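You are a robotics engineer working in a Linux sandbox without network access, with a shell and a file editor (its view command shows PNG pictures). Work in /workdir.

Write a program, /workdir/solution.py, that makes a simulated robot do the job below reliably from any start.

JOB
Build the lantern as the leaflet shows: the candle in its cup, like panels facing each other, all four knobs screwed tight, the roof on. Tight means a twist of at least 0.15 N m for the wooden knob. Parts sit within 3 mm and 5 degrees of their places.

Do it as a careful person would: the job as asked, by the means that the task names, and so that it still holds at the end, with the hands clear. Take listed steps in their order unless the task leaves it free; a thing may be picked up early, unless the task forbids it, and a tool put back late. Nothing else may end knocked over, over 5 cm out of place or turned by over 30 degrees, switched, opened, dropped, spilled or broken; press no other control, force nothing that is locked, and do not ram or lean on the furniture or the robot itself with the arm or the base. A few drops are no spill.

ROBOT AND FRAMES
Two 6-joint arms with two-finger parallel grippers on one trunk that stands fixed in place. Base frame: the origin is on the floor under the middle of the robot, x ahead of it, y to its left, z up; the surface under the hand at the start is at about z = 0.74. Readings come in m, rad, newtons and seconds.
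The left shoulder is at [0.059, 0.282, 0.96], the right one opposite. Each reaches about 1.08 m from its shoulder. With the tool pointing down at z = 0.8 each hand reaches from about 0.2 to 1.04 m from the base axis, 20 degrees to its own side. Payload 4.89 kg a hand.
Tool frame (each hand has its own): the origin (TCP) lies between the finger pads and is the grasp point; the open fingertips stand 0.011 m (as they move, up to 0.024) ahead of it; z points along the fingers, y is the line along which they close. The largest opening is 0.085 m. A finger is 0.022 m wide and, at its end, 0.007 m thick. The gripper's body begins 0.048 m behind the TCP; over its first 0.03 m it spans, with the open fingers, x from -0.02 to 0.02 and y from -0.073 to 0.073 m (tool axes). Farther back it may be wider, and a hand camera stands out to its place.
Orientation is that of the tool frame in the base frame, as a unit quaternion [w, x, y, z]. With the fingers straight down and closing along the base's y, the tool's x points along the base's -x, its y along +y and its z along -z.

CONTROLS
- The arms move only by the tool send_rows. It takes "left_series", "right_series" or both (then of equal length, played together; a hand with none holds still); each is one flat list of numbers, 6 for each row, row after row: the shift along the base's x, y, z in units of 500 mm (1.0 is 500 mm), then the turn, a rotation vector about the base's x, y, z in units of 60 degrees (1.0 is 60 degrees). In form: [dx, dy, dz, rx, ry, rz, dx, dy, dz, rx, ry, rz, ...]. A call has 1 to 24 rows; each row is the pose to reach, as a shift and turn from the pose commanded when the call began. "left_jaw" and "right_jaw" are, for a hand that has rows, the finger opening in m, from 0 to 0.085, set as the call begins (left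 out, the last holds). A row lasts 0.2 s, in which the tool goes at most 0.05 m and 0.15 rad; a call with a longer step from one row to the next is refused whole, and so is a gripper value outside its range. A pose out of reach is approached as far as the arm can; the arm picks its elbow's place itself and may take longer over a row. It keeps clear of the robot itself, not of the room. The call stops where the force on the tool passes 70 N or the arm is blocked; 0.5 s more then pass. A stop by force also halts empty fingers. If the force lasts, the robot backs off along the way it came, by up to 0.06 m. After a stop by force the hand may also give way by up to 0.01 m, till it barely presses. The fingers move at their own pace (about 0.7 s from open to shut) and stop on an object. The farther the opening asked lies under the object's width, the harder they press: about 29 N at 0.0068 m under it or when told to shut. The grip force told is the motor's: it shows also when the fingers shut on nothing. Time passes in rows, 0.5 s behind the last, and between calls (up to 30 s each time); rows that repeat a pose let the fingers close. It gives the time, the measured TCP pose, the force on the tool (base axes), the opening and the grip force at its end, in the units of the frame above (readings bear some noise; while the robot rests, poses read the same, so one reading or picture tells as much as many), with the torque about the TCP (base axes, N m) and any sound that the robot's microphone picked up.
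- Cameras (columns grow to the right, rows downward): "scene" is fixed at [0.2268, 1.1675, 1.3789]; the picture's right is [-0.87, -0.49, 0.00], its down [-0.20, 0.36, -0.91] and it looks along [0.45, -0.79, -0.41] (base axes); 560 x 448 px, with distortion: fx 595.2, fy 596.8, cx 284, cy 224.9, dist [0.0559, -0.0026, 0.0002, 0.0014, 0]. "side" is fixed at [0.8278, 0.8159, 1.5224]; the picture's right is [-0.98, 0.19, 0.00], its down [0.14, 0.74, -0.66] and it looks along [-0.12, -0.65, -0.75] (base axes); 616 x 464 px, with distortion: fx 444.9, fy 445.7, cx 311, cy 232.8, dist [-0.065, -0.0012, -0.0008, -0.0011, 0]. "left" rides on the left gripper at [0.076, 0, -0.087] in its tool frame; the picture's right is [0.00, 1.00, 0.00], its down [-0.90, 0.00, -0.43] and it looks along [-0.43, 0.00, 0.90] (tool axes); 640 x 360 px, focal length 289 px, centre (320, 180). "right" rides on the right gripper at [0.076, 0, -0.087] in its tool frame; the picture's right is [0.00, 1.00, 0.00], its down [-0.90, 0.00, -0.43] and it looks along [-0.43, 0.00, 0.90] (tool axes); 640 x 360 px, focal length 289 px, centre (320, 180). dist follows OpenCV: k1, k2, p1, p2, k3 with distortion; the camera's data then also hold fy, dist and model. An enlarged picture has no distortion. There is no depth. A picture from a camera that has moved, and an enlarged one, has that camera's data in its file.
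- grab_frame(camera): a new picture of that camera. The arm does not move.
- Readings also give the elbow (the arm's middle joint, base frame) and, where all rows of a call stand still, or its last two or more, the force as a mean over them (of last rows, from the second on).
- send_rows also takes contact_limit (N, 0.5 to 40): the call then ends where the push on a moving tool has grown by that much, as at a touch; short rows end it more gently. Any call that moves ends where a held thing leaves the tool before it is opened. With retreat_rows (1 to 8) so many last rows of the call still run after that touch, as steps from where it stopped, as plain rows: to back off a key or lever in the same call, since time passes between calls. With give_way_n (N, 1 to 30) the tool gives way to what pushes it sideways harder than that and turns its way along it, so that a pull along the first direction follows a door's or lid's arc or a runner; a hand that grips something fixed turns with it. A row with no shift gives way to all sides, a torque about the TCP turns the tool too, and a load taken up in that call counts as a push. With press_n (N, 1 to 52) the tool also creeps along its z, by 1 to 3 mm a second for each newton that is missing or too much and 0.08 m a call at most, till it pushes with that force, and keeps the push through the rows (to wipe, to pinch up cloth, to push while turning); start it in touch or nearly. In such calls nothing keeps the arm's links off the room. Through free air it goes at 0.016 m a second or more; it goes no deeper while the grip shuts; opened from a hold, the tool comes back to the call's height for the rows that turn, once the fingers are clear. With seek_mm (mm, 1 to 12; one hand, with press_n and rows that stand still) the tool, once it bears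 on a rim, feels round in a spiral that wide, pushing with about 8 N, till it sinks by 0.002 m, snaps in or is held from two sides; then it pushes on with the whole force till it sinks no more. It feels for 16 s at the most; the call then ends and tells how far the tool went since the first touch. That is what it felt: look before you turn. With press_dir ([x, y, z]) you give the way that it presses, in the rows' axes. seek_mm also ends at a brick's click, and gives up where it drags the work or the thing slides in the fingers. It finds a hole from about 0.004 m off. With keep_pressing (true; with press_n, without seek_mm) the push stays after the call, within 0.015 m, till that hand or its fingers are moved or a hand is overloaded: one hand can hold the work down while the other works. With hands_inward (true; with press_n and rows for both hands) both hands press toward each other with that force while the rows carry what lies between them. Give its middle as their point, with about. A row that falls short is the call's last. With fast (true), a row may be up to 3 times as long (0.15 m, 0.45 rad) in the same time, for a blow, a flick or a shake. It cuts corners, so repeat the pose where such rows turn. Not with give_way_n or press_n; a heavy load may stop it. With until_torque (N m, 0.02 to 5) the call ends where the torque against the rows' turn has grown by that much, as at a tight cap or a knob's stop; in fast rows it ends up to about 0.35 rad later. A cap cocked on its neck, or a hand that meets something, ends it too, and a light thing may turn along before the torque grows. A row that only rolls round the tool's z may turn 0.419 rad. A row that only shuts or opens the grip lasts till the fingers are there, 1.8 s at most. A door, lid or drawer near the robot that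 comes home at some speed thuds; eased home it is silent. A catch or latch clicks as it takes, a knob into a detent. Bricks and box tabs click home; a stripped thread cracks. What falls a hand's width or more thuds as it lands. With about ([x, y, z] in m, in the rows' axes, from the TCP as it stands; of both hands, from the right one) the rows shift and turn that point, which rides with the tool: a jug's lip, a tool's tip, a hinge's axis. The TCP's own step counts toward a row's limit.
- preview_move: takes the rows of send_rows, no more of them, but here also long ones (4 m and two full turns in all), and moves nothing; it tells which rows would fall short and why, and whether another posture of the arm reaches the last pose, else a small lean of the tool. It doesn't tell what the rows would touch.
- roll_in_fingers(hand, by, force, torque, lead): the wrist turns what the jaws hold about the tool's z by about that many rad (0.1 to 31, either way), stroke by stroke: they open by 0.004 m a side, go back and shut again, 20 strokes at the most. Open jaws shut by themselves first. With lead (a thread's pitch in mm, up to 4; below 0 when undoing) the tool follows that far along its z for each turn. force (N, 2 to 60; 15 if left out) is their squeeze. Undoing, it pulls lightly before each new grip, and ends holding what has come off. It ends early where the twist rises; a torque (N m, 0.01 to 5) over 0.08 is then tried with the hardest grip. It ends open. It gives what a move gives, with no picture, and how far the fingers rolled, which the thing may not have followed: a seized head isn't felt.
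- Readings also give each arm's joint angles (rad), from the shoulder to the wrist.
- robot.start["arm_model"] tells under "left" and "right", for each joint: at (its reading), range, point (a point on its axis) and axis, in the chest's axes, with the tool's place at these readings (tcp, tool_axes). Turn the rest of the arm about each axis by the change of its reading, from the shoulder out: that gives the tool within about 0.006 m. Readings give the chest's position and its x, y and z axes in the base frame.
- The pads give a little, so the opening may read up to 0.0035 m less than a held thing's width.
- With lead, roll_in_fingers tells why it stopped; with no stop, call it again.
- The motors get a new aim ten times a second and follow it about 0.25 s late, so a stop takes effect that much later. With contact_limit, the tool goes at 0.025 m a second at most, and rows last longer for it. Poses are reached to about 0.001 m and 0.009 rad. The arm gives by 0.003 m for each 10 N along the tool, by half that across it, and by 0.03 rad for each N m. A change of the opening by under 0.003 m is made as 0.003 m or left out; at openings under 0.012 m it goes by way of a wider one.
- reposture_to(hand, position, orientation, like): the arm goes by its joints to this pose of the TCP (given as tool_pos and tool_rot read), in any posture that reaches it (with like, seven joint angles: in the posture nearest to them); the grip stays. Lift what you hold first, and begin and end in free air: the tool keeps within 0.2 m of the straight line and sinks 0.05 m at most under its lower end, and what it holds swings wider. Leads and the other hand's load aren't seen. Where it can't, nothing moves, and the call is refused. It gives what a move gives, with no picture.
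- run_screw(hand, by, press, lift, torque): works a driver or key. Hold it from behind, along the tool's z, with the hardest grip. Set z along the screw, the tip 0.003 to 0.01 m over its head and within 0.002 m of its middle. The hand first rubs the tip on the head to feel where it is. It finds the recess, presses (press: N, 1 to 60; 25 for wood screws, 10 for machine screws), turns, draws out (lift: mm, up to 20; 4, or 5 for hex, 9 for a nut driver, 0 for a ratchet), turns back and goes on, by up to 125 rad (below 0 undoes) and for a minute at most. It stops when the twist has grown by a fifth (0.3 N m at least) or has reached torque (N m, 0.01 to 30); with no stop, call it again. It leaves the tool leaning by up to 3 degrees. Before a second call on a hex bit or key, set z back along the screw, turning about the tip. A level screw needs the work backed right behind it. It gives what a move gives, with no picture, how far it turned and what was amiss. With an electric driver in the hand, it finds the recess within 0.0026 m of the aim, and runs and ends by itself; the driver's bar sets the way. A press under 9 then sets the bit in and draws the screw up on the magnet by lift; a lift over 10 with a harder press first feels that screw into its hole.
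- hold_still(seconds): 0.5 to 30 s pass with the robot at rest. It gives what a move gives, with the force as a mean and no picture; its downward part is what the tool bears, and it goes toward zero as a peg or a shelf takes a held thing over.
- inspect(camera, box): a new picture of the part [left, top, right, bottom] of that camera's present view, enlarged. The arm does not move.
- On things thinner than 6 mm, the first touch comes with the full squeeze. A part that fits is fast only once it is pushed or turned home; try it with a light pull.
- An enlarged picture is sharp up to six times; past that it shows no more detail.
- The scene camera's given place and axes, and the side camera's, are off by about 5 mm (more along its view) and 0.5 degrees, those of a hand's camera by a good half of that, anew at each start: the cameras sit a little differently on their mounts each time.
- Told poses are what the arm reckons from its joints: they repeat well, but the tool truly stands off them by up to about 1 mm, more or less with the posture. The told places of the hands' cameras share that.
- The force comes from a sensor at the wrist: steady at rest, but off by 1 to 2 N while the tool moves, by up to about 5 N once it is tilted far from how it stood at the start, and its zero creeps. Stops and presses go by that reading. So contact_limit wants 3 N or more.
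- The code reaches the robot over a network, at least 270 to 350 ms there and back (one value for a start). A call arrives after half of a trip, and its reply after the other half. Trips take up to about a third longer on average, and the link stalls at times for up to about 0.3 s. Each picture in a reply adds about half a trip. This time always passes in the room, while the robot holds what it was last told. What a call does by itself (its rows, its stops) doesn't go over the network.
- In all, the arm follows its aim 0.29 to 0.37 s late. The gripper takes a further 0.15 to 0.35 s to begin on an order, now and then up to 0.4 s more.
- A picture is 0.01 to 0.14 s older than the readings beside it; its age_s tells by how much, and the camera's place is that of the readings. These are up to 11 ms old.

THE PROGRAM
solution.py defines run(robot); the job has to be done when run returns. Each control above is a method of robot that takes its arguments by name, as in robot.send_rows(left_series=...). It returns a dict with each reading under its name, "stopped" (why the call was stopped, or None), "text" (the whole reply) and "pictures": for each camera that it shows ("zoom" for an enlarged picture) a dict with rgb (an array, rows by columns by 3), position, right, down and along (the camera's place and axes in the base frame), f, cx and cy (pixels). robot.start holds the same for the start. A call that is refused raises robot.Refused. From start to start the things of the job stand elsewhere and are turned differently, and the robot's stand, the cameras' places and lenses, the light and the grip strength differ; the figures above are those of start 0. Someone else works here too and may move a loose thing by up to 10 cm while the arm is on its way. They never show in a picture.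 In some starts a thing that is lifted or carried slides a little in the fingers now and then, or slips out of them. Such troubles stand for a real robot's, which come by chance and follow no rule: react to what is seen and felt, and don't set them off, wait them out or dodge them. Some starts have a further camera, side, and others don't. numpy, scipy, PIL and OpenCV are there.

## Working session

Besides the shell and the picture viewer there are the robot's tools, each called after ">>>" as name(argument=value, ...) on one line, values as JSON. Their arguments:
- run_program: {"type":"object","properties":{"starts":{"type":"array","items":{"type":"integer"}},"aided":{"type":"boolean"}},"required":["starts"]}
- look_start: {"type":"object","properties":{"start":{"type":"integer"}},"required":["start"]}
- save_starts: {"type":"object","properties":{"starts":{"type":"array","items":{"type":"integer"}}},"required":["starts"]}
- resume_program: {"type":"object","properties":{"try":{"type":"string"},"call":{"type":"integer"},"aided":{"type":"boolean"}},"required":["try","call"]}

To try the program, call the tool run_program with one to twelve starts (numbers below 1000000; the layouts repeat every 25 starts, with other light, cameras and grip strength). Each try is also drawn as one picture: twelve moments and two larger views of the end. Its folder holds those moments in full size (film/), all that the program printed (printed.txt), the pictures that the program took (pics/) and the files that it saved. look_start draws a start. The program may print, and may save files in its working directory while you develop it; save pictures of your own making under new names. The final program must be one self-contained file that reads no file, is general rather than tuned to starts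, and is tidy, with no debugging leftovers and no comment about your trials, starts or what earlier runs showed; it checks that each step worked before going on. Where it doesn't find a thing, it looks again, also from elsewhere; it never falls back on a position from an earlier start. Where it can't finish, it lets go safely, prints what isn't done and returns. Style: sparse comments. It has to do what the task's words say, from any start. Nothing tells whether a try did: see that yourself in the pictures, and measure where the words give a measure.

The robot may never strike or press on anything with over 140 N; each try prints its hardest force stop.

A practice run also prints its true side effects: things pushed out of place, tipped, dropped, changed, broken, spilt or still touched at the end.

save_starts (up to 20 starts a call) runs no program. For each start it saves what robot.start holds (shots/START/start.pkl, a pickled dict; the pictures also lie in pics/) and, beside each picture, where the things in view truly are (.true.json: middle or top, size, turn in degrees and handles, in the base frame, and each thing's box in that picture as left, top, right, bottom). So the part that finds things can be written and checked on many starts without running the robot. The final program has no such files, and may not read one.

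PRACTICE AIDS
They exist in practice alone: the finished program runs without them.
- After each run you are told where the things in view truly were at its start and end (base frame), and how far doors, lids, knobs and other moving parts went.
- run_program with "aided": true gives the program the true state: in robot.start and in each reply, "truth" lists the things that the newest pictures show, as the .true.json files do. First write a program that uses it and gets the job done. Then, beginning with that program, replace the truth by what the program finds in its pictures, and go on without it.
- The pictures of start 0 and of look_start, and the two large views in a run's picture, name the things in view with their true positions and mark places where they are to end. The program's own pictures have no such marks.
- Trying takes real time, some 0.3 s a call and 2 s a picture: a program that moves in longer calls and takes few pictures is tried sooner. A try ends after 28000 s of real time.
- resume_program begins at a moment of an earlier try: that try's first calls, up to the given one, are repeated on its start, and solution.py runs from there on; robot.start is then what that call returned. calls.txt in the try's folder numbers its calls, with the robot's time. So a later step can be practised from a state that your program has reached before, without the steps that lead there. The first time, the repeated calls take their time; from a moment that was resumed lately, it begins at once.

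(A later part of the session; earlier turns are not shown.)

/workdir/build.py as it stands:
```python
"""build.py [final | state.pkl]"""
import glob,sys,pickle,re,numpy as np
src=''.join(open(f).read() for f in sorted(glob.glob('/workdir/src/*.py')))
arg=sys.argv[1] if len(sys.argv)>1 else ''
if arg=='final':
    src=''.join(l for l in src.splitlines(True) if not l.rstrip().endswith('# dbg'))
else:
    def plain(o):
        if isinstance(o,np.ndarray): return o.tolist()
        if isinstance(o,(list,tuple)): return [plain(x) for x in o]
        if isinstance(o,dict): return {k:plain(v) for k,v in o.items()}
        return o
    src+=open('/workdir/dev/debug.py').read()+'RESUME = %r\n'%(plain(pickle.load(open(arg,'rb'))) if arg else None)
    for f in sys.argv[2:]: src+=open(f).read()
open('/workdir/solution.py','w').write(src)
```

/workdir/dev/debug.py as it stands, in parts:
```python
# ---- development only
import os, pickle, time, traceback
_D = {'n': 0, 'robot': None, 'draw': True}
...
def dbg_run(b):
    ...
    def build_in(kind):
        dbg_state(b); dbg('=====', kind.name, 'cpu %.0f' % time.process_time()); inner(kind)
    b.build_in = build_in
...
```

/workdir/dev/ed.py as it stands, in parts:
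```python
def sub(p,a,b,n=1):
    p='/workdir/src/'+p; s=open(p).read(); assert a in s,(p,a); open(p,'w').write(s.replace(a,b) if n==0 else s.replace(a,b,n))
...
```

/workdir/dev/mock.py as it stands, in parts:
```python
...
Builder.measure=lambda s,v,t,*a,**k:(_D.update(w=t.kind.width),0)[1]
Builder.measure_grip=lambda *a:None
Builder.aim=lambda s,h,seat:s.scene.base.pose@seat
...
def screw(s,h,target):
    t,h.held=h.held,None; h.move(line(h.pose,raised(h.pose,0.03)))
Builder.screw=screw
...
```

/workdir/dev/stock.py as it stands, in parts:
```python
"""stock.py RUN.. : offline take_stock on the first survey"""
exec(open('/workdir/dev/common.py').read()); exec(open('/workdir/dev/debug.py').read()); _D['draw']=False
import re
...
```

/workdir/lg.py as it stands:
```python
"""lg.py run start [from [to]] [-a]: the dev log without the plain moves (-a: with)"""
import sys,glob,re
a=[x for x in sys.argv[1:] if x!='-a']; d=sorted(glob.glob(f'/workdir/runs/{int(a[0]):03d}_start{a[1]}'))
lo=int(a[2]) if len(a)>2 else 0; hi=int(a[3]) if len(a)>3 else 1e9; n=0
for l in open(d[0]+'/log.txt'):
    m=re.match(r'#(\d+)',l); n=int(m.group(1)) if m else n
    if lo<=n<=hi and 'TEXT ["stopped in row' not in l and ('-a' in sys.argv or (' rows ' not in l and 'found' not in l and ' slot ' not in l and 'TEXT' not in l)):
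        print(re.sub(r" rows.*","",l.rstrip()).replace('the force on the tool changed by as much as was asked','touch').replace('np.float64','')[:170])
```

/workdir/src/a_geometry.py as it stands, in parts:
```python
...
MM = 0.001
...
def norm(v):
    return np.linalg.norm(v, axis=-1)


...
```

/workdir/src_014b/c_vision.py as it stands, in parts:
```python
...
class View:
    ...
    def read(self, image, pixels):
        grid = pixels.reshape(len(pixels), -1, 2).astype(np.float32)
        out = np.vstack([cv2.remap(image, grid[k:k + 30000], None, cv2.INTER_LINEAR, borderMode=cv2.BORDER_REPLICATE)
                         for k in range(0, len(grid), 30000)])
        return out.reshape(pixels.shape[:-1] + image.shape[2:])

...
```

```bash
cd /workdir && cat > /tmp/e4.py <<'EOF'
exec(open('dev/ed.py').read())
C='c_vision.py'
sub(C,'lru_cache(30)','lru_cache(20)')
sub(C,'''    misses = norm(toward - np.outer(shares, sight)) - 1.2 * radius * (shares + 0.1)
    return [body for body, miss in zip(others, misses) if miss < body[0].radius + MM]''','''    misses = 0.8 * norm(toward - np.outer(shares, sight)) - radius * shares
    return [body for body, miss in zip(others, misses) if miss < body[0].radius]''')
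s=open('dev/mock.py').read().replace("t,h.held=h.held,None;","t,h.held=h.held,None; t.tight=True;")
open('dev/mock.py','w').write(s)
s=open('dev/debug.py').read().replace("'cpu %.0f' % time.process_time()","'cpu %.0f' % time.process_time(), 'rss', resource.getrusage(resource.RUSAGE_SELF).ru_maxrss // 1024").replace("import os, pickle","import os, resource, pickle")
open('dev/debug.py','w').write(s)
EOF
python3 /tmp/e4.py; python3 dev/mock.py 1 12 & python3 dev/stock.py 014_start12 015_start11 2>&1 | tail -3; wait; python3 build.py
```

```text
    log=open(f'/workdir/runs/{run}/log.txt').read(); last=int(re.search(r'#(\d+)   found',log).group(1))
                                                              ^^^^^^^^^^^^^^^^^^^^^^^^^^^^^^^^^^^^^^
AttributeError: 'NoneType' object has no attribute 'group'
Traceback (most recent call last):
  File "/workdir/dev/mock.py", line 42, in <module>
    try: b.build()
         ~~~~~~~^^
  File "/workdir/src/g_job.py", line 532, in build
    self.build_in(kind)
    ~~~~~~~~~~~~~^^^^^^
  File "/workdir/src/g_job.py", line 324, in build_in
    self.measure_lantern([rehearsal.hand.look()])
    ~~~~~~~~~~~~~~~~~~~~^^^^^^^^^^^^^^^^^^^^^^^^^
  File "/workdir/src/g_job.py", line 181, in measure_lantern
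    fit = locate(views, whole, upright, reach, swing, others)
  File "/workdir/src/c_vision.py", line 242, in locate
    step = max(reach / 14, 0.6 * MM, 0.8 / max(v.scale(T[:3, 3]) for v in views))
                                           ~~~^^^^^^^^^^^^^^^^^^^^^^^^^^^^^^^^^^
  File "/workdir/src/c_vision.py", line 242, in <genexpr>
    step = max(reach / 14, 0.6 * MM, 0.8 / max(v.scale(T[:3, 3]) for v in views))
                                               ^^^^^^^
AttributeError: 'NoneType' object has no attribute 'scale'
```

```bash
cd /workdir && sed -i 's/^Builder.measure_grip=lambda \*a:None/Builder.measure_grip=Builder.measure_lantern=lambda *a:None/' dev/mock.py && (python3 dev/mock.py 1 12 & python3 dev/stock.py 014_start12 2>&1 | tail -3; wait); python3 build.py
```

```text
1 ok cpu 11 rows 1554 base (739.7 -16.9 740.0|-122.0 t0.0) str 0.1 pulls 3 blk ['cup'] staged ['cup', 'knob'] maxcost 3.36
_start12 []  leaf 0.59/0.04 base 0.57/0.18 top  0.69/0.00 roof 0.48/0.09 cup 0.48/0.05 post 0.53/0.30 cand 0.64/0.20 knob 0.45/0.00 slots ['0.46', '0.41', '0.40', '0.47'] (874.5 165.3 740.5|-0.0 t0.1) 21s
12 ok cpu 12 rows 1504 base (723.1 -4.5 740.0|-92.2 t0.0) str 0.0 pulls 3 blk ['knob'] staged ['knob', 'cup'] maxcost 0.82
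```

>>> run_program(starts=[9,10,11,13,14,15,17,18,20,21])

```text
start 9: the program ran to its end; ended at 1630 s after 491 calls; force stops 0; side effects: none; picture: runs/016_start9/film.png
truly, at the start (base frame, m): lantern base middle [0.756, 0.032, 0.815], turned -131.0 degrees; candle cup middle [0.931, -0.086, 0.749], turned 158.0 degrees; flameless candle middle [0.675, -0.494, 0.778], turned -29.0 degrees; corner post middle [0.756, 0.339, 0.795], turned -71.0 degrees; corner post middle [0.917, 0.302, 0.795], turned -90.0 degrees; corner post middle [0.813, 0.36, 0.795], turned -122.0 degrees; corner post middle [0.959, 0.317, 0.795], turned -76.0 degrees; arched panel middle [0.762, 0.215, 0.799], turned -90.0 degrees; crossed panel middle [0.804, 0.215, 0.799], turned -90.0 degrees; arched panel middle [0.846, 0.215, 0.799], turned -90.0 degrees; crossed panel middle [0.888, 0.215, 0.799], turned -90.0 degrees; top frame middle [0.839, -0.259, 0.746], turned -50.0 degrees; lantern roof middle [0.876, -0.437, 0.771], turned 119.0 degrees; wooden knob middle [0.966, -0.482, 0.753], turned -89.0 degrees; wooden knob middle [0.635, -0.219, 0.753], turned -176.0 degrees; wooden knob middle [1.093, -0.292, 0.753], turned 77.0 degrees
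truly, at the end (base frame, m): lantern base middle [0.726, 0.022, 0.815], turned -126.0 degrees; candle cup middle [0.726, 0.023, 0.771], turned 157.0 degrees; flameless candle middle [0.727, 0.024, 0.804], turned 10.0 degrees; corner post middle [0.738, -0.053, 0.817], turned -126.0 degrees; corner post middle [0.715, 0.098, 0.817], turned -126.0 degrees; corner post middle [0.651, 0.01, 0.817], turned -126.0 degrees; corner post middle [0.802, 0.035, 0.817], turned -126.0 degrees; arched panel middle [0.695, -0.021, 0.819], turned -36.0 degrees; crossed panel middle [0.682, 0.054, 0.819], turned 54.0 degrees; arched panel middle [0.758, 0.067, 0.819], turned -36.0 degrees; crossed panel middle [0.77, -0.009, 0.819], turned -126.0 degrees; top frame middle [0.726, 0.023, 0.878], turned -36.0 degrees; lantern roof middle [0.727, 0.023, 0.908], turned -126.0 degrees; wooden knob middle [0.715, 0.098, 0.897], turned -69.0 degrees; wooden knob middle [0.738, -0.053, 0.897], turned -67.0 degrees; wooden knob middle [0.802, 0.034, 0.897], turned 156.0 degrees
Setback: the arched panel is not in the fingers
Setback: the top frame is not in the fingers
The lantern is built.

start 10: the program ran to its end; ended at 1401 s after 382 calls; force stops 0; side effects: none; picture: runs/016_start10/film.png
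truly, at the start (base frame, m): lantern base middle [0.697, -0.032, 0.815], turned 178.0 degrees; candle cup middle [0.669, -0.356, 0.749], turned 76.0 degrees; flameless candle middle [0.773, -0.372, 0.778], turned 58.0 degrees; corner post middle [0.731, 0.375, 0.795], turned -102.0 degrees; corner post middle [0.816, 0.362, 0.795], turned -81.0 degrees; corner post middle [0.888, 0.33, 0.795], turned -94.0 degrees; corner post middle [0.84, 0.425, 0.795], turned -48.0 degrees; arched panel middle [0.762, 0.215, 0.799], turned -90.0 degrees; crossed panel middle [0.804, 0.215, 0.799], turned -90.0 degrees; arched panel middle [0.846, 0.215, 0.799], turned -90.0 degrees; crossed panel middle [0.888, 0.215, 0.799], turned -90.0 degrees; top frame middle [0.911, -0.092, 0.746], turned 113.0 degrees; lantern roof middle [0.818, -0.498, 0.771], turned -88.0 degrees; wooden knob middle [0.933, -0.513, 0.753], turned -154.0 degrees; wooden knob middle [0.871, -0.412, 0.753], turned -81.0 degrees; wooden knob middle [0.73, -0.162, 0.753], turned -53.0 degrees
truly, at the end (base frame, m): lantern base middle [0.697, -0.033, 0.815], turned 178.0 degrees; candle cup middle [0.697, -0.034, 0.771], turned 75.0 degrees; flameless candle middle [0.697, -0.035, 0.804], turned 82.0 degrees; corner post middle [0.752, 0.019, 0.817], turned -92.0 degrees; corner post middle [0.644, 0.023, 0.817], turned -92.0 degrees; corner post middle [0.749, -0.09, 0.817], turned -92.0 degrees; corner post middle [0.641, -0.086, 0.817], turned -92.0 degrees; arched panel middle [0.699, 0.021, 0.819], turned 178.0 degrees; crossed panel middle [0.642, -0.031, 0.819], turned 88.0 degrees; arched panel middle [0.694, -0.088, 0.819], turned 178.0 degrees; crossed panel middle [0.751, -0.035, 0.819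], turned -92.0 degrees; top frame middle [0.697, -0.034, 0.878], turned 178.0 degrees; lantern roof middle [0.697, -0.034, 0.908], turned -92.0 degrees; wooden knob middle [0.753, 0.019, 0.897], turned 12.0 degrees; wooden knob middle [0.749, -0.089, 0.897], turned 11.0 degrees; wooden knob middle [0.645, 0.023, 0.897], turned 14.0 degrees
The lantern is built.

start 11: the program ran to its end; ended at 1141 s after 503 calls; force stops 0; side effects: none; picture: runs/016_start11/film.png
truly, at the start (base frame, m): lantern base middle [0.927, 0.02, 0.815], turned -76.0 degrees; candle cup middle [0.665, -0.333, 0.749], turned 140.0 degrees; flameless candle middle [0.769, -0.13, 0.778], turned -143.0 degrees; corner post middle [0.793, 0.352, 0.795], turned -74.0 degrees; corner post middle [0.923, 0.37, 0.795], turned -66.0 degrees; corner post middle [0.869, 0.346, 0.795], turned -115.0 degrees; corner post middle [0.825, 0.401, 0.795], turned -69.0 degrees; arched panel middle [0.762, 0.215, 0.799], turned -90.0 degrees; crossed panel middle [0.804, 0.215, 0.799], turned -90.0 degrees; arched panel middle [0.846, 0.215, 0.799], turned -90.0 degrees; crossed panel middle [0.888, 0.215, 0.799], turned -90.0 degrees; top frame middle [0.977, -0.3, 0.746], turned -6.0 degrees; lantern roof middle [0.971, -0.491, 0.771], turned 120.0 degrees; wooden knob middle [1.001, -0.164, 0.753], turned 79.0 degrees; wooden knob middle [0.879, -0.16, 0.753], turned -42.0 degrees; wooden knob middle [0.672, -0.114, 0.753], turned 173.0 degrees
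truly, at the end (base frame, m): lantern base middle [0.721, 0.012, 0.815], turned -38.0 degrees; candle cup middle [0.722, 0.011, 0.771], turned 163.0 degrees; flameless candle middle [0.723, 0.011, 0.804], turned 169.0 degrees; corner post middle [0.731, -0.064, 0.817], turned -128.0 degrees; corner post middle [0.797, 0.021, 0.817], turned -127.0 degrees; corner post middle [0.711, 0.087, 0.817], turned -127.0 degrees; corner post middle [0.645, 0.001, 0.817], turned -129.0 degrees; arched panel middle [0.689, -0.032, 0.819], turned -37.0 degrees; crossed panel middle [0.678, 0.044, 0.819], turned 53.0 degrees; arched panel middle [0.754, 0.054, 0.819], turned -38.0 degrees; crossed panel middle [0.764, -0.021, 0.819], turned -127.0 degrees; top frame middle [0.733, 0.006, 0.896], turned -37.0 degrees; lantern roof middle [0.971, -0.491, 0.771], turned 120.0 degrees; wooden knob middle [1.001, -0.164, 0.753], turned 79.0 degrees; wooden knob middle [0.879, -0.16, 0.753], turned -42.0 degrees; wooden knob middle [0.672, -0.114, 0.753], turned 173.0 degrees
Setback: the candle is not where it was
Setback: the candle is not where it was
Setback: the top frame is not in the fingers
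Not found yet: top frame
Not found yet: top frame
Not found yet: top frame
Giving up: the top frame cannot be found
Not done: a top frame is not built in; a knob is not built in; a roof is not built in

start 13: the program ran to its end; ended at 1408 s after 396 calls; force stops 0; side effects: none; picture: runs/016_start13/film.png
truly, at the start (base frame, m): lantern base middle [0.688, 0.037, 0.815], turned 168.0 degrees; candle cup middle [0.688, -0.236, 0.749], turned 74.0 degrees; flameless candle middle [0.743, -0.145, 0.778], turned -115.0 degrees; corner post middle [0.701, 0.312, 0.795], turned -112.0 degrees; corner post middle [0.775, 0.315, 0.795], turned -55.0 degrees; corner post middle [0.89, 0.355, 0.795], turned -115.0 degrees; corner post middle [0.996, 0.333, 0.795], turned -83.0 degrees; arched panel middle [0.762, 0.215, 0.799], turned -90.0 degrees; crossed panel middle [0.804, 0.215, 0.799], turned -90.0 degrees; arched panel middle [0.846, 0.215, 0.799], turned -90.0 degrees; crossed panel middle [0.888, 0.215, 0.799], turned -90.0 degrees; top frame middle [0.894, 0.022, 0.746], turned 21.0 degrees; lantern roof middle [0.661, -0.38, 0.771], turned 7.0 degrees; wooden knob middle [0.961, -0.369, 0.753], turned -29.0 degrees; wooden knob middle [0.912, -0.21, 0.753], turned -69.0 degrees; wooden knob middle [0.756, -0.361, 0.753], turned 13.0 degrees
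truly, at the end (base frame, m): lantern base middle [0.687, 0.036, 0.815], turned 168.0 degrees; candle cup middle [0.688, 0.035, 0.771], turned 63.0 degrees; flameless candle middle [0.688, 0.035, 0.804], turned -76.0 degrees; corner post middle [0.75, 0.078, 0.817], turned -102.0 degrees; corner post middle [0.645, 0.1, 0.817], turned -102.0 degrees; corner post middle [0.728, -0.029, 0.817], turned -101.0 degrees; corner post middle [0.622, -0.006, 0.817], turned -102.0 degrees; arched panel middle [0.698, 0.089, 0.819], turned 168.0 degrees; crossed panel middle [0.634, 0.048, 0.819], turned 78.0 degrees; arched panel middle [0.676, -0.017, 0.819], turned -12.0 degrees; crossed panel middle [0.739, 0.024, 0.819], turned -102.0 degrees; top frame middle [0.687, 0.035, 0.878], turned -12.0 degrees; lantern roof middle [0.687, 0.035, 0.908], turned -12.0 degrees; wooden knob middle [0.729, -0.028, 0.897], turned 89.0 degrees; wooden knob middle [0.623, -0.006, 0.897], turned -110.0 degrees; wooden knob middle [0.645, 0.1, 0.897], turned 137.0 degrees
Setback: the fingers did not get the knob
The lantern is built.

start 14: the program ran to its end; ended at 1396 s after 388 calls; force stops 0; side effects: none; picture: runs/016_start14/film.png
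truly, at the start (base frame, m): lantern base middle [0.835, -0.017, 0.815], turned 89.0 degrees; candle cup middle [0.987, -0.021, 0.749], turned -25.0 degrees; flameless candle middle [0.671, -0.176, 0.778], turned -165.0 degrees; corner post middle [0.782, 0.271, 0.795], turned -76.0 degrees; corner post middle [0.935, 0.412, 0.795], turned -118.0 degrees; corner post middle [1.034, 0.316, 0.795], turned -84.0 degrees; corner post middle [0.837, 0.341, 0.795], turned -63.0 degrees; arched panel middle [0.812, 0.165, 0.799], turned -90.0 degrees; crossed panel middle [0.854, 0.165, 0.799], turned -90.0 degrees; arched panel middle [0.896, 0.165, 0.799], turned -90.0 degrees; crossed panel middle [0.938, 0.165, 0.799], turned -90.0 degrees; top frame middle [0.846, -0.216, 0.746], turned -80.0 degrees; lantern roof middle [1.104, -0.421, 0.771], turned -2.0 degrees; wooden knob middle [0.947, -0.479, 0.753], turned -29.0 degrees; wooden knob middle [0.743, -0.396, 0.753], turned -37.0 degrees; wooden knob middle [0.825, -0.449, 0.753], turned 83.0 degrees
truly, at the end (base frame, m): lantern base middle [0.724, -0.002, 0.815], turned 78.0 degrees; candle cup middle [0.723, -0.003, 0.771], turned -55.0 degrees; flameless candle middle [0.724, -0.003, 0.804], turned -134.0 degrees; corner post middle [0.788, 0.04, 0.817], turned -102.0 degrees; corner post middle [0.659, -0.045, 0.817], turned 168.0 degrees; corner post middle [0.766, -0.066, 0.817], turned -102.0 degrees; corner post middle [0.681, 0.062, 0.817], turned -102.0 degrees; arched panel middle [0.734, 0.051, 0.819], turned 168.0 degrees; crossed panel middle [0.67, 0.009, 0.819], turned 78.0 degrees; arched panel middle [0.712, -0.055, 0.819], turned -11.0 degrees; crossed panel middle [0.776, -0.013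, 0.819], turned -102.0 degrees; top frame middle [0.723, -0.002, 0.878], turned -102.0 degrees; lantern roof middle [0.723, -0.002, 0.908], turned -12.0 degrees; wooden knob middle [0.788, 0.039, 0.897], turned 90.0 degrees; wooden knob middle [0.682, 0.061, 0.897], turned 135.0 degrees; wooden knob middle [0.766, -0.066, 0.897], turned -180.0 degrees
The lantern is built.

start 15: the program ran to its end; ended at 1622 s after 462 calls; force stops 0; side effects: none; picture: runs/016_start15/film.png
truly, at the start (base frame, m): lantern base middle [0.925, 0.001, 0.815], turned 175.0 degrees; candle cup middle [0.716, 0.102, 0.749], turned -79.0 degrees; flameless candle middle [0.72, -0.086, 0.778], turned -178.0 degrees; corner post middle [0.684, 0.272, 0.795], turned -125.0 degrees; corner post middle [0.911, 0.471, 0.795], turned -56.0 degrees; corner post middle [0.929, 0.335, 0.795], turned -67.0 degrees; corner post middle [0.856, 0.362, 0.795], turned -110.0 degrees; arched panel middle [0.762, 0.215, 0.799], turned -90.0 degrees; crossed panel middle [0.804, 0.215, 0.799], turned -90.0 degrees; arched panel middle [0.846, 0.215, 0.799], turned -90.0 degrees; crossed panel middle [0.888, 0.215, 0.799], turned -90.0 degrees; top frame middle [0.86, -0.189, 0.746], turned -99.0 degrees; lantern roof middle [0.831, -0.493, 0.771], turned 50.0 degrees; wooden knob middle [0.895, -0.337, 0.753], turned -90.0 degrees; wooden knob middle [0.831, -0.324, 0.753], turned 113.0 degrees; wooden knob middle [0.777, -0.357, 0.753], turned 158.0 degrees
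truly, at the end (base frame, m): lantern base middle [0.711, 0.046, 0.815], turned -176.0 degrees; candle cup middle [0.711, 0.046, 0.771], turned -116.0 degrees; flameless candle middle [0.711, 0.045, 0.804], turned -171.0 degrees; corner post middle [0.76, 0.104, 0.817], turned -86.0 degrees; corner post middle [0.769, -0.003, 0.817], turned -83.0 degrees; corner post middle [0.66, -0.012, 0.817], turned -86.0 degrees; corner post middle [0.653, 0.096, 0.817], turned -86.0 degrees; arched panel middle [0.706, 0.099, 0.819], turned -175.0 degrees; crossed panel middle [0.657, 0.041, 0.819], turned 94.0 degrees; arched panel middle [0.714, -0.008, 0.819], turned -176.0 degrees; crossed panel middle [0.764, 0.05, 0.819], turned -86.0 degrees; top frame middle [0.711, 0.046, 0.878], turned -85.0 degrees; lantern roof middle [0.711, 0.045, 0.908], turned 5.0 degrees; wooden knob middle [0.661, -0.012, 0.897], turned -29.0 degrees; wooden knob middle [0.653, 0.096, 0.897], turned -116.0 degrees; wooden knob middle [0.769, -0.003, 0.897], turned -70.0 degrees
Setback: the cup is not where it was
The lantern is built.

start 17: the program ran to its end; ended at 1465 s after 400 calls; force stops 0; side effects: none; picture: runs/016_start17/film.png
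truly, at the start (base frame, m): lantern base middle [0.858, 0.046, 0.815], turned 111.0 degrees; candle cup middle [0.759, -0.127, 0.749], turned -85.0 degrees; flameless candle middle [0.763, -0.347, 0.778], turned 105.0 degrees; corner post middle [0.688, 0.272, 0.795], turned -73.0 degrees; corner post middle [0.722, 0.369, 0.795], turned -57.0 degrees; corner post middle [0.895, 0.364, 0.795], turned -80.0 degrees; corner post middle [0.955, 0.317, 0.795], turned -67.0 degrees; arched panel middle [0.762, 0.215, 0.799], turned -90.0 degrees; crossed panel middle [0.804, 0.215, 0.799], turned -90.0 degrees; arched panel middle [0.846, 0.215, 0.799], turned -90.0 degrees; crossed panel middle [0.888, 0.215, 0.799], turned -90.0 degrees; top frame middle [0.924, -0.234, 0.746], turned -79.0 degrees; lantern roof middle [1.006, -0.391, 0.771], turned 179.0 degrees; wooden knob middle [0.645, 0.123, 0.753], turned -180.0 degrees; wooden knob middle [0.653, -0.22, 0.753], turned -24.0 degrees; wooden knob middle [0.712, -0.198, 0.753], turned -44.0 degrees
truly, at the end (base frame, m): lantern base middle [0.708, 0.007, 0.815], turned 112.0 degrees; candle cup middle [0.708, 0.006, 0.771], turned -96.0 degrees; flameless candle middle [0.708, 0.005, 0.804], turned 131.0 degrees; corner post middle [0.738, 0.077, 0.817], turned -68.0 degrees; corner post middle [0.678, -0.063, 0.817], turned -157.0 degrees; corner post middle [0.638, 0.037, 0.817], turned -70.0 degrees; corner post middle [0.778, -0.024, 0.817], turned -68.0 degrees; arched panel middle [0.688, 0.056, 0.819], turned -158.0 degrees; crossed panel middle [0.657, -0.014, 0.819], turned 112.0 degrees; arched panel middle [0.728, -0.044, 0.819], turned -159.0 degrees; crossed panel middle [0.758, 0.026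, 0.819], turned -68.0 degrees; top frame middle [0.708, 0.008, 0.878], turned -68.0 degrees; lantern roof middle [0.707, 0.007, 0.908], turned -158.0 degrees; wooden knob middle [0.638, 0.037, 0.897], turned -53.0 degrees; wooden knob middle [0.778, -0.023, 0.897], turned 82.0 degrees; wooden knob middle [0.678, -0.063, 0.897], turned 35.0 degrees
The lantern is built.

start 18: the program ran to its end; ended at 1502 s after 431 calls; force stops 0; side effects: none; picture: runs/016_start18/film.png
truly, at the start (base frame, m): lantern base middle [0.951, 0.083, 0.815], turned 110.0 degrees; candle cup middle [0.737, -0.163, 0.749], turned -174.0 degrees; flameless candle middle [0.771, -0.275, 0.778], turned 102.0 degrees; corner post middle [0.741, 0.343, 0.795], turned -111.0 degrees; corner post middle [0.747, 0.47, 0.795], turned -81.0 degrees; corner post middle [0.996, 0.358, 0.795], turned -117.0 degrees; corner post middle [0.821, 0.478, 0.795], turned -90.0 degrees; arched panel middle [0.812, 0.265, 0.799], turned -90.0 degrees; crossed panel middle [0.854, 0.265, 0.799], turned -90.0 degrees; arched panel middle [0.896, 0.265, 0.799], turned -90.0 degrees; crossed panel middle [0.938, 0.265, 0.799], turned -90.0 degrees; top frame middle [0.92, -0.158, 0.746], turned -86.0 degrees; lantern roof middle [0.962, -0.348, 0.771], turned -170.0 degrees; wooden knob middle [0.783, 0.108, 0.753], turned 167.0 degrees; wooden knob middle [0.729, -0.053, 0.753], turned -133.0 degrees; wooden knob middle [0.82, -0.477, 0.753], turned -82.0 degrees
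truly, at the end (base frame, m): lantern base middle [0.736, -0.001, 0.815], turned 156.0 degrees; candle cup middle [0.737, -0.001, 0.771], turned -169.0 degrees; flameless candle middle [0.738, 0.0, 0.804], turned 109.0 degrees; corner post middle [0.664, -0.027, 0.817], turned -115.0 degrees; corner post middle [0.709, 0.071, 0.817], turned -115.0 degrees; corner post middle [0.763, -0.072, 0.817], turned -114.0 degrees; corner post middle [0.808, 0.027, 0.817], turned -114.0 degrees; arched panel middle [0.714, -0.049, 0.819], turned -25.0 degrees; crossed panel middle [0.688, 0.022, 0.819], turned 65.0 degrees; arched panel middle [0.759, 0.049, 0.819], turned -24.0 degrees; crossed panel middle [0.786, -0.022, 0.819], turned -115.0 degrees; top frame middle [0.736, 0.0, 0.878], turned -114.0 degrees; lantern roof middle [0.737, -0.001, 0.908], turned -114.0 degrees; wooden knob middle [0.808, 0.026, 0.897], turned 101.0 degrees; wooden knob middle [0.665, -0.027, 0.897], turned -53.0 degrees; wooden knob middle [0.709, 0.071, 0.897], turned 31.0 degrees
The lantern is built.

start 20: the program ran to its end; ended at 1511 s after 415 calls; force stops 0; side effects: none; picture: runs/016_start20/film.png
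truly, at the start (base frame, m): lantern base middle [0.719, 0.071, 0.815], turned 179.0 degrees; candle cup middle [0.965, -0.139, 0.749], turned 134.0 degrees; flameless candle middle [1.042, -0.354, 0.778], turned -49.0 degrees; corner post middle [0.688, 0.318, 0.795], turned -70.0 degrees; corner post middle [0.733, 0.452, 0.795], turned -73.0 degrees; corner post middle [0.822, 0.424, 0.795], turned -123.0 degrees; corner post middle [0.871, 0.465, 0.795], turned -85.0 degrees; arched panel middle [0.762, 0.265, 0.799], turned -90.0 degrees; crossed panel middle [0.804, 0.265, 0.799], turned -90.0 degrees; arched panel middle [0.846, 0.265, 0.799], turned -90.0 degrees; crossed panel middle [0.888, 0.265, 0.799], turned -90.0 degrees; top frame middle [0.921, 0.099, 0.746], turned -60.0 degrees; lantern roof middle [0.857, -0.128, 0.771], turned 19.0 degrees; wooden knob middle [0.891, -0.353, 0.753], turned 94.0 degrees; wooden knob middle [0.894, -0.489, 0.753], turned 91.0 degrees; wooden knob middle [0.686, -0.314, 0.753], turned 142.0 degrees
truly, at the end (base frame, m): lantern base middle [0.701, 0.055, 0.815], turned -180.0 degrees; candle cup middle [0.702, 0.055, 0.771], turned 149.0 degrees; flameless candle middle [0.701, 0.055, 0.804], turned -20.0 degrees; corner post middle [0.647, 0.109, 0.817], turned -90.0 degrees; corner post middle [0.755, 0.001, 0.817], turned -180.0 degrees; corner post middle [0.647, 0.001, 0.817], turned -90.0 degrees; arched panel middle [0.7, 0.109, 0.819], turned 179.0 degrees; crossed panel middle [0.647, 0.055, 0.819], turned 90.0 degrees; arched panel middle [0.701, 0.001, 0.819], turned -180.0 degrees; crossed panel middle [0.755, 0.056, 0.819], turned -90.0 degrees; top frame middle [0.701, 0.055, 0.878], turned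 -90.0 degrees; lantern roof middle [0.701, 0.055, 0.908], turned 0.0 degrees; wooden knob middle [0.647, 0.001, 0.897], turned -168.0 degrees; wooden knob middle [0.755, 0.001, 0.897], turned 145.0 degrees; wooden knob middle [0.647, 0.109, 0.897], turned -123.0 degrees; wooden knob middle [0.755, 0.109, 0.897], turned -34.0 degrees
Setback: the cup is not in the fingers
The lantern is built.

start 21: the program ran to its end; ended at 1576 s after 476 calls; force stops 0; side effects: none; picture: runs/016_start21/film.png
truly, at the start (base frame, m): lantern base middle [0.897, 0.071, 0.815], turned 65.0 degrees; candle cup middle [0.654, -0.134, 0.749], turned -152.0 degrees; flameless candle middle [0.665, -0.287, 0.778], turned 143.0 degrees; corner post middle [0.78, 0.358, 0.795], turned -99.0 degrees; corner post middle [0.752, 0.497, 0.795], turned -110.0 degrees; corner post middle [0.8, 0.434, 0.795], turned -116.0 degrees; corner post middle [0.969, 0.385, 0.795], turned -121.0 degrees; arched panel middle [0.762, 0.265, 0.799], turned -90.0 degrees; crossed panel middle [0.804, 0.265, 0.799], turned -90.0 degrees; arched panel middle [0.846, 0.265, 0.799], turned -90.0 degrees; crossed panel middle [0.888, 0.265, 0.799], turned -90.0 degrees; top frame middle [0.922, -0.183, 0.746], turned 86.0 degrees; lantern roof middle [0.778, -0.197, 0.771], turned 87.0 degrees; wooden knob middle [0.728, -0.309, 0.753], turned -8.0 degrees; wooden knob middle [0.8, -0.404, 0.753], turned 73.0 degrees; wooden knob middle [0.988, -0.363, 0.753], turned 30.0 degrees
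truly, at the end (base frame, m): lantern base middle [0.717, 0.004, 0.815], turned 64.0 degrees; candle cup middle [0.716, 0.004, 0.771], turned 169.0 degrees; flameless candle middle [0.715, 0.004, 0.804], turned 130.0 degrees; corner post middle [0.692, 0.077, 0.817], turned -116.0 degrees; corner post middle [0.644, -0.021, 0.817], turned -116.0 degrees; corner post middle [0.789, 0.028, 0.817], turned -116.0 degrees; corner post middle [0.741, -0.068, 0.817], turned -116.0 degrees; arched panel middle [0.692, -0.044, 0.819], turned -26.0 degrees; crossed panel middle [0.667, 0.028, 0.819], turned 64.0 degrees; arched panel middle [0.74, 0.053, 0.819], turned -26.0 degrees; crossed panel middle [0.765, -0.02, 0.819], turned -117.0 degrees; top frame middle [0.716, 0.004, 0.878], turned 64.0 degrees; lantern roof middle [0.716, 0.004, 0.908], turned 154.0 degrees; wooden knob middle [0.741, -0.068, 0.897], turned 82.0 degrees; wooden knob middle [0.789, 0.029, 0.897], turned 169.0 degrees; wooden knob middle [0.692, 0.077, 0.897], turned 123.0 degrees
Setback: the post is not in the fingers
Setback: the post is not in the fingers
The lantern is built.
```

```bash
cd /workdir; rm -rf src_014b; cp -r src src_016; python3 sm.py 016 | cut -c1-900; grep -h "rss" runs/016_start*/log.txt | grep roof | cut -c1-60
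```

```text
016_start9  c<-0.22 0.72 -3.70|-0.04 0.01 -0.05> q 0.30 0.28 B |#53 cup....+ |#84 cand g<1.04 0.34 8.60|-0.46 0.05 -0.00> q 0.68 0.54+ |#102 post++ |#122 post++ |#141 post++ |#159 post++ |#177 arch
   !!#182 the arched panel is not in the fingers c<1.25 1.62 1.23|0.09 0.19 0.24> q 0.24 0.24 c<1.61 0.03 15.59|-0.16 -0.14 0.56> q 0.28 0.28 c<-1.37 -2.04 14.28|0.12 0.12 0.36> q 0.33 0.33 c<1.36 -2.76 -0.72|0.11 -0.09 0.63> q 0.28 0.30 |#221 arch+J c<-1.82 1.89 -0.20|-0.01 -0.01 0.14> q 0.47 0.49 |#243 arch+ |#262 cros+ |#281 cros.+ |#303 top [#311 'stopped in row 4 (right hand): the held thing left the tool; the commanded pose is now the measured one']
   !!#311 the top frame is not in the fingers c<-1.78 -0.51 -0.16|-0.10 -0.19 -0.09> q 0.18 0.18 |#351 top+ |#372 knob |#395 knob |#418 knob g<0.51 0.01 -4.48|0.01 0.13 -0.05> q 0.72 0.62 |#440 knob |#452 knob |#473 roof+
016_start10  c<1.58 1.62 -1.22|-0.06 -0.02 -0.05> q 0.28 0.27 |#42 cup+ |#58 cand+ |#74 post++ |#93 post++ |#112 post++ |#130 post++ |#147 arch+ |#167 arch+ |#187 cros+ |#207 cros...+ c<0.13 -0.90 -2.39|0.17 0.02 0.23> q 0.89 0.48 |#235 top+ |#257 knob |#269 knob |#290 knob |#311 knob |#333 knob |#345 knob |#366 roof+
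016_start11  c<-1.77 -0.98 -2.12|0.04 0.02 0.12> q 0.26 0.21 B B |#63 cup+ |#80 cand
   !!#82 the candle is not where it was c<0.99 -0.05 1.20|0.03 0.30 0.00> q 0.34 0.31 B |#133 cand
   !!#138 the candle is not where it was c<-1.53 -1.06 14.75|0.28 -0.46 0.00> q 0.31 0.31 |#178 cand+ |#199 post++ |#219 post++ |#237 post++ |#255 post++ |#273 arch+J c<1.10 -0.94 2.66|-0.23 -0.06 0.63> q 0.65 0.48 |#295 arch g<2.55 0.11 -10.00|0.25 -0.52 -0.08> q 0.67 0.57+JJ |#317 cros g<1.78 -0.12 -6.59|0.22 -0.72 0.21> q 0.77 0.69.....+JJ |#356 cros g<0.35 -0.21 -5.69|0.24 -0.53 0.24> q 0.79 0.74+JJ |#379 top [#388 'stopped in row 17 (right hand): the held thing left the tool; the commanded pose is now the measured one']
   !!#388 the top frame is not in the fingers c<2.06 1.07 17.85|-0.03 -0.09 0.69> q 0.26 0.26 c<-1.86 -2.59 0.44|-0.13 -0.09 -0.01> q 0.20 0.19 c<-0.03 1.86 1.39|0.07 -0.40 -0.32> q 0.22 0.23
016_start13  c<2.13 -2.81 -1.61|0.00 0.01 -0.01> q 0.22 0.20 |#42 cup+ |#59 cand+ |#75 post++ |#93 post++ |#112 post++ |#130 post++ |#148 arch+ |#166 arch.+ |#187 cros+ |#208 cros+ |#226 top+ |#247 knob
   !!#252 the fingers did not get the knob c<-0.53 2.25 -0.53|0.01 0.06 -7.00> q 0.18 0.16 c<2.35 0.92 -0.12|0.14 -0.00 -9.38> q 0.16 0.16 c<-0.34 -2.36 -0.03|0.01 0.03 -3.55> q 0.13 0.14 c<-2.25 0.88 0.63|0.02 -0.00 -0.48> q 0.16 0.17 |#292 knob |#313 knob |#336 knob |#357 knob |#378 roof+
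016_start14  c<-1.88 -0.86 -2.06|-0.01 -0.08 -0.07> q 0.27 0.26 B B B |#65 cup |#79 cup+ |#95 cand+ |#115 post++ |#134 post++ |#152 post++ |#170 post++ |#188 arch+ |#207 arch+ |#226 cros+ |#245 cros+ |#263 top+ |#283 knob |#305 knob |#327 knob |#348 knob |#370 roof+
016_start15  c<-3.23 -0.95 -2.99|-0.04 0.02 0.01> q 0.25 0.17 B B B B |#86 cup
   !!#90 the cup is not where it was c<1.53 -1.85 -2.01|0.03 0.03 -0.04> q 0.28 0.27 |#131 cup+ |#148 cand+ c<-0.11 -1.69 13.01|-0.02 -0.06 0.00> q 0.50 0.50 c<0.18 -1.63 1.95|0.04 0.15 0.28> q 0.41 0.32 |#168 post++ |#188 post++ |#205 post++ |#224 post++ |#241 arch.+ |#264 arch.+ |#286 cros.+ |#309 cros+ |#328 top...+ |#358 knob |#380 knob |#401 knob |#423 knob |#445 roof+
016_start17  c<-1.81 0.23 -2.78|0.04 -0.03 -0.06> q 0.30 0.24 B B |#65 cup+ |#83 cand+ |#101 post++ |#121 post++ |#140 post++ |#157 post++ |#176 arch+ |#196 arch.+ |#219 cros+ |#239 cros+ |#259 top+ |#281 knob |#303 knob |#316 knob |#338 knob |#360 knob |#383 roof+
016_start18  c<-0.91 -0.10 -2.98|-0.00 0.07 -0.02> q 0.19 0.18 B B B B B |#97 cup..+ |#120 cand+ |#136 post++ |#156 post++ |#175 post++ |#193 post++ |#214 arch+ |#232 arch g<1.47 0.16 -1.79|-0.09 -0.34 0.04> q 0.46 0.49.+ |#253 cros.+ |#276 cros g<-0.34 0.23 -2.54|-0.10 -0.38 0.12> q 0.76 0.76.+ |#299 top+ |#320 knob |#342 knob |#365 knob |#387 knob |#408 roof..+
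016_start20  c<0.91 -3.16 -1.79|0.05 0.01 -0.07> q 0.23 0.18 B |#53 cup
   !!#60 the cup is not in the fingers c<2.04 -0.46 -1.25|0.01 0.01 -0.04> q 0.23 0.20 |#100 cup+ |#117 cand+ |#133 post++ |#153 post++ |#171 post++ |#189 post++ |#207 arch+ |#226 arch+ |#246 cros+ |#266 cros+ |#285 top.+ |#308 knob |#331 knob |#355 knob |#377 knob |#398 roof+
016_start21  c<-0.49 -0.57 -3.06|-0.02 0.01 -0.06> q 0.23 0.21 B B |#63 cup g<0.38 -0.03 4.43|0.01 -0.18 0.01> q 0.78 0.77+ |#78 cand+ |#98 post++ |#117 post [#123 'heard: thud', 'stopped in row 14 (left hand): the held thing left the tool; the commanded pose is now the measured one'
   !!#123 the post is not in the fingers c<-0.96 0.84 -0.24|-0.24 -1.17 2.50> q 0.23 0.23 c<-0.67 0.05 0.71|0.02 -0.26 3.67> q 0.26 0.26 c<2.04 2.31 -1.54|0.29 0.59 -1.92> q 0.24 0.21 |#160 post++ |#180 post++ |#199 post [#205 'heard: thud', 'stopped in row 15 (left hand): the held thing left the tool; the commanded pose is now the measured one'
   !!#205 the post is not in the fingers c<1.75 1.41 -1.07|-0.64 0.38 1.54> q 0.18 0.19 |#242 post++ |#261 arch.+ |#284 arch+ |#302 cros+ |#322 cros+ |#341 top+ |#361 knob |#383 knob |#405 knob |#426 knob |#438 knob |#460 roof+
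#366 ===== roof cpu 47 rss 211
#378 ===== roof cpu 52 rss 221
#370 ===== roof cpu 56 rss 223
#445 ===== roof cpu 68 rss 248
#383 ===== roof cpu 53 rss 223
#408 ===== roof cpu 59 rss 224
#398 ===== roof cpu 64 rss 239
#460 ===== roof cpu 68 rss 244
#473 ===== roof cpu 64 rss 257
```

```bash
cd /workdir && f(){ echo "--- $1"; python3 lg.py 16 $1 $2 $3 -a | grep -v "found\|slot\|check\|lantern" | cut -c1-200; }; f 9 178 183; f 9 308 312; f 11 81 82; f 11 133 138;  f 11 385 389; f 13 247 252; f 15 86 90; f 20 55 60; f 21 119 123; f 21 201 205
```

```text
--- 9
#178 L (760.8 214.6 901.3|89.8 t0.1) w22.1 F[0.1, 0.9, -0.6] T[-0.14, 0.01, -0.01]
#179   measure arched panel (762.1 214.4 745.5|90.1 t0.1) <0.18 -0.23 -0.54|0.02 -0.00 0.11> q 0.73 c 0.60 n 70
#180 L (761.8 214.1 854.1|90.3 t0.2) w22.1 F[0.0, 1.2, 0.3] T[-0.2, -0.01, 0.01]
#181 L (761.9 214.1 854.1|90.3 t0.2) w6.0 F[0.0, 1.3, 0.1] T[-0.21, 0.01, 0.01]
#181   width 0.006
#182 SETBACK the arched panel is not in the fingers
#183 L (762.1 214.0 879.0|90.3 t0.2) w10.1 F[-0.5, 0.5, -0.4] T[-0.08, -0.1, -0.04]
--- 9
#308   measure top frame (838.8 -259.3 742.0|40.1 t0.0) <-0.67 -0.41 0.30|0.05 -0.01 0.01> q 0.81 c 0.95 n 283
#309 R (804.4 -218.3 766.3|-139.8 t0.2) w58.3 F[1.9, 0.5, 1.2] T[-0.06, 0.29, 0.01]
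#310 R (804.1 -218.0 766.6|-139.9 t0.2) w42.0 F[0.9, -0.9, 4.8] T[0.21, 0.25, 0.02]
#310   width 0.042
#311 TEXT ['stopped in row 4 (right hand): the held thing left the tool; the commanded pose is now the measured one']
#311 SETBACK the top frame is not in the fingers
#312 R (803.9 -218.4 791.3|-139.9 t0.1) w20.9 F[1.6, -0.1, 0.8] T[0.03, 0.23, 0.0]
--- 11
#81 R (768.4 -130.1 867.5|-170.5 t0.2) w58.0 F[0.7, 1.1, 0.0] T[-0.17, 0.1, 0.01]
#82   measure candle (765.4 -124.2 740.5|9.4 t0.0) <-3.32 5.74 -0.02|-0.00 0.00 -0.00> q 0.07 c 0.89 n 90
#82 SETBACK the candle is not where it was
--- 11
#133   measure base (718.8 10.8 743.0|52.5 t0.1) <-6.88 0.48 2.00|0.01 0.12 1.74> q 0.57 c 0.92 n 539
#133 ===== candle cpu 51 rss 231
#133 plan candle right (812.0 -163.9 791.4|-158.1 t0.0) -> (718.9 10.8 820.2|-157.5 t0.1) 0.01
#134 L (449.8 420.1 1100.5|180.0 t0.2) w14.0 F[-0.1, 0.2, -0.6] T[-0.02, -0.03, 0.01]
#135 R (812.1 -163.7 866.6|-158.0 t0.3) w58.5 F[0.4, 0.3, 0.2] T[-0.04, 0.04, 0.01]
#136   measure candle (812.6 -163.8 740.4|-4.6 t0.0) <0.59 0.19 0.21|-0.01 0.02 -11.50> q 0.52 c 0.92 n 90
#136 plan candle right (812.6 -163.7 791.6|-154.6 t0.0) -> (718.9 10.8 820.2|-157.5 t0.1) 0.0
#137 R (811.7 -164.3 866.4|-154.3 t0.2) w58.5 F[0.4, 0.5, 0.4] T[-0.06, 0.06, 0.0]
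#138   measure candle (812.1 -163.9 740.8|-12.8 t0.1) <-0.48 -0.11 0.48|-0.01 0.03 -8.26> q 0.21 c 0.92 n 90
#138 SETBACK the candle is not where it was
--- 11
#385 R (922.6 -295.6 766.3|-95.6 t0.3) w57.5 F[-0.1, -0.4, -0.2] T[0.06, -0.03, 0.01]
#386 R (922.6 -295.6 766.6|-95.6 t0.3) w42.0 F[0.0, -0.3, 0.4] T[0.04, 0.07, 0.03]
#386   width 0.042
#387 R (922.9 -295.2 791.0|-95.6 t0.1) w42.0 F[-0.3, 0.0, -1.2] T[0.01, 0.03, -0.01]
#388 TEXT ['stopped in row 17 (right hand): the held thing left the tool; the commanded pose is now the measured one']
#388 SETBACK the top frame is not in the fingers
#389 R (450.4 -419.8 1100.3|179.8 t0.3) w0.0 F[0.6, -0.4, 0.2] T[0.09, 0.11, 0.02]
--- 13
#247 ===== knob cpu 42 rss 212
#247 plan knob right (755.8 -361.7 768.8|-144.2 t0.0) -> (644.7 99.7 912.5|-146.7 t0.0) 0.01
#248 L (450.3 419.9 1099.9|179.9 t0.2) w51.5 F[0.6, 0.2, 0.2] T[-0.01, 0.06, 0.01]
#249 R (755.8 -362.3 817.1|-144.3 t0.2) w41.0 F[0.9, 0.1, 0.0] T[-0.01, 0.14, 0.02]
#250   measure knob (755.8 -362.1 741.0|34.9 t0.0) <-0.04 -0.45 -0.33|0.01 -0.00 -0.88> q 0.64 c 0.81 n 148
#251 R (756.5 -361.9 768.1|-144.7 t0.3) w41.0 F[0.4, 0.6, 0.8] T[-0.1, 0.05, 0.02]
#252 R (756.5 -361.9 768.2|-144.7 t0.4) w0.0 F[0.3, 0.0, 0.5] T[-0.01, 0.05, 0.01]
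#252   width 0.0
#252 SETBACK the fingers did not get the knob
--- 15
#86   measure base (711.3 46.2 739.1|94.3 t0.1) <-2.27 2.50 -0.24|-0.07 -0.01 1.04> q 0.54 c 0.96 n 554
#86 ===== cup cpu 36 rss 190
#86 plan cup right (630.0 180.0 766.0|-121.2 t0.0) -> (711.3 46.3 787.1|-160.7 t0.1) 0.0
#87 L (450.2 419.5 1100.8|179.9 t0.5) w14.0 F[0.3, 0.0, 0.0] T[0.0, 0.03, 0.01]
#88 R (655.6 113.0 962.2|-126.3 t0.2) w68.5 F[-0.2, 0.1, -0.3] T[0.01, -0.03, 0.0]
#89 R (629.9 179.9 808.2|-121.3 t0.3) w68.5 F[-0.3, 0.1, -0.3] T[-0.02, -0.02, 0.02]
#90   measure cup (636.0 185.1 740.0|-14.0 t0.0) <6.03 5.07 -0.01|0.00 -0.00 2.20> q 0.05 c 0.01 n 135
#90 SETBACK the cup is not where it was
--- 20
#55 R (961.9 -141.4 865.4|-151.1 t14.8) w67.9 F[-0.2, 0.0, 0.6] T[-0.01, -0.02, 0.0]
#56 R (961.3 -141.4 806.5|-150.4 t15.3) w67.9 F[-0.3, 0.0, 0.2] T[-0.01, -0.05, -0.01]
#57   measure cup (964.8 -139.9 740.4|-0.2 t0.0) <-0.94 -0.88 1.48|0.02 -0.02 0.68> q 0.74 c 0.71 n 136
#58 R (960.3 -142.4 768.5|-150.4 t15.3) w67.9 F[-0.6, 0.0, 0.2] T[-0.02, -0.09, -0.02]
#59 R (960.8 -142.8 768.7|-150.5 t15.0) w50.3 F[-0.5, 0.0, 0.4] T[-0.01, -0.07, -0.03]
#59   width 0.0503
#60 SETBACK the cup is not in the fingers
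--- 21
#119   measure post (778.4 358.1 739.9|80.8 t0.1) <0.27 0.28 0.01|0.00 -0.02 0.18> q 0.86 c 0.91 n 367
#120 L (778.2 357.7 844.2|170.9 t0.0) w39.9 F[0.0, -0.1, 0.6] T[0.01, 0.0, 0.01]
#121 L (778.3 357.7 844.4|170.9 t0.1) w24.1 F[-0.1, -0.3, 0.2] T[0.04, -0.03, 0.01]
#121   width 0.0241
#122 L (778.6 357.7 868.8|170.9 t0.1) w24.1 F[0.3, 0.0, -0.1] T[0.0, 0.04, -0.01]
#123 TEXT ['heard: thud', 'stopped in row 14 (left hand): the held thing left the tool; the commanded pose is now the measured one']
#123 SETBACK the post is not in the fingers
--- 21
#201   measure post (968.0 385.1 739.5|59.3 t0.0) <-0.17 0.52 0.25|-0.02 0.01 0.83> q 0.86 c 0.90 n 361
#202 L (967.3 385.8 844.2|149.4 t7.8) w39.9 F[0.3, 0.2, 0.7] T[-0.03, 0.04, 0.01]
#203 L (967.3 385.9 843.8|149.4 t7.7) w24.1 F[0.4, 0.3, 0.6] T[-0.01, 0.05, 0.01]
#203   width 0.0241
#204 L (967.5 385.8 869.3|149.4 t7.8) w24.1 F[0.4, 0.1, -0.3] T[-0.01, 0.06, -0.01]
#205 TEXT ['heard: thud', 'stopped in row 15 (left hand): the held thing left the tool; the commanded pose is now the measured one']
#205 SETBACK the post is not in the fingers
```

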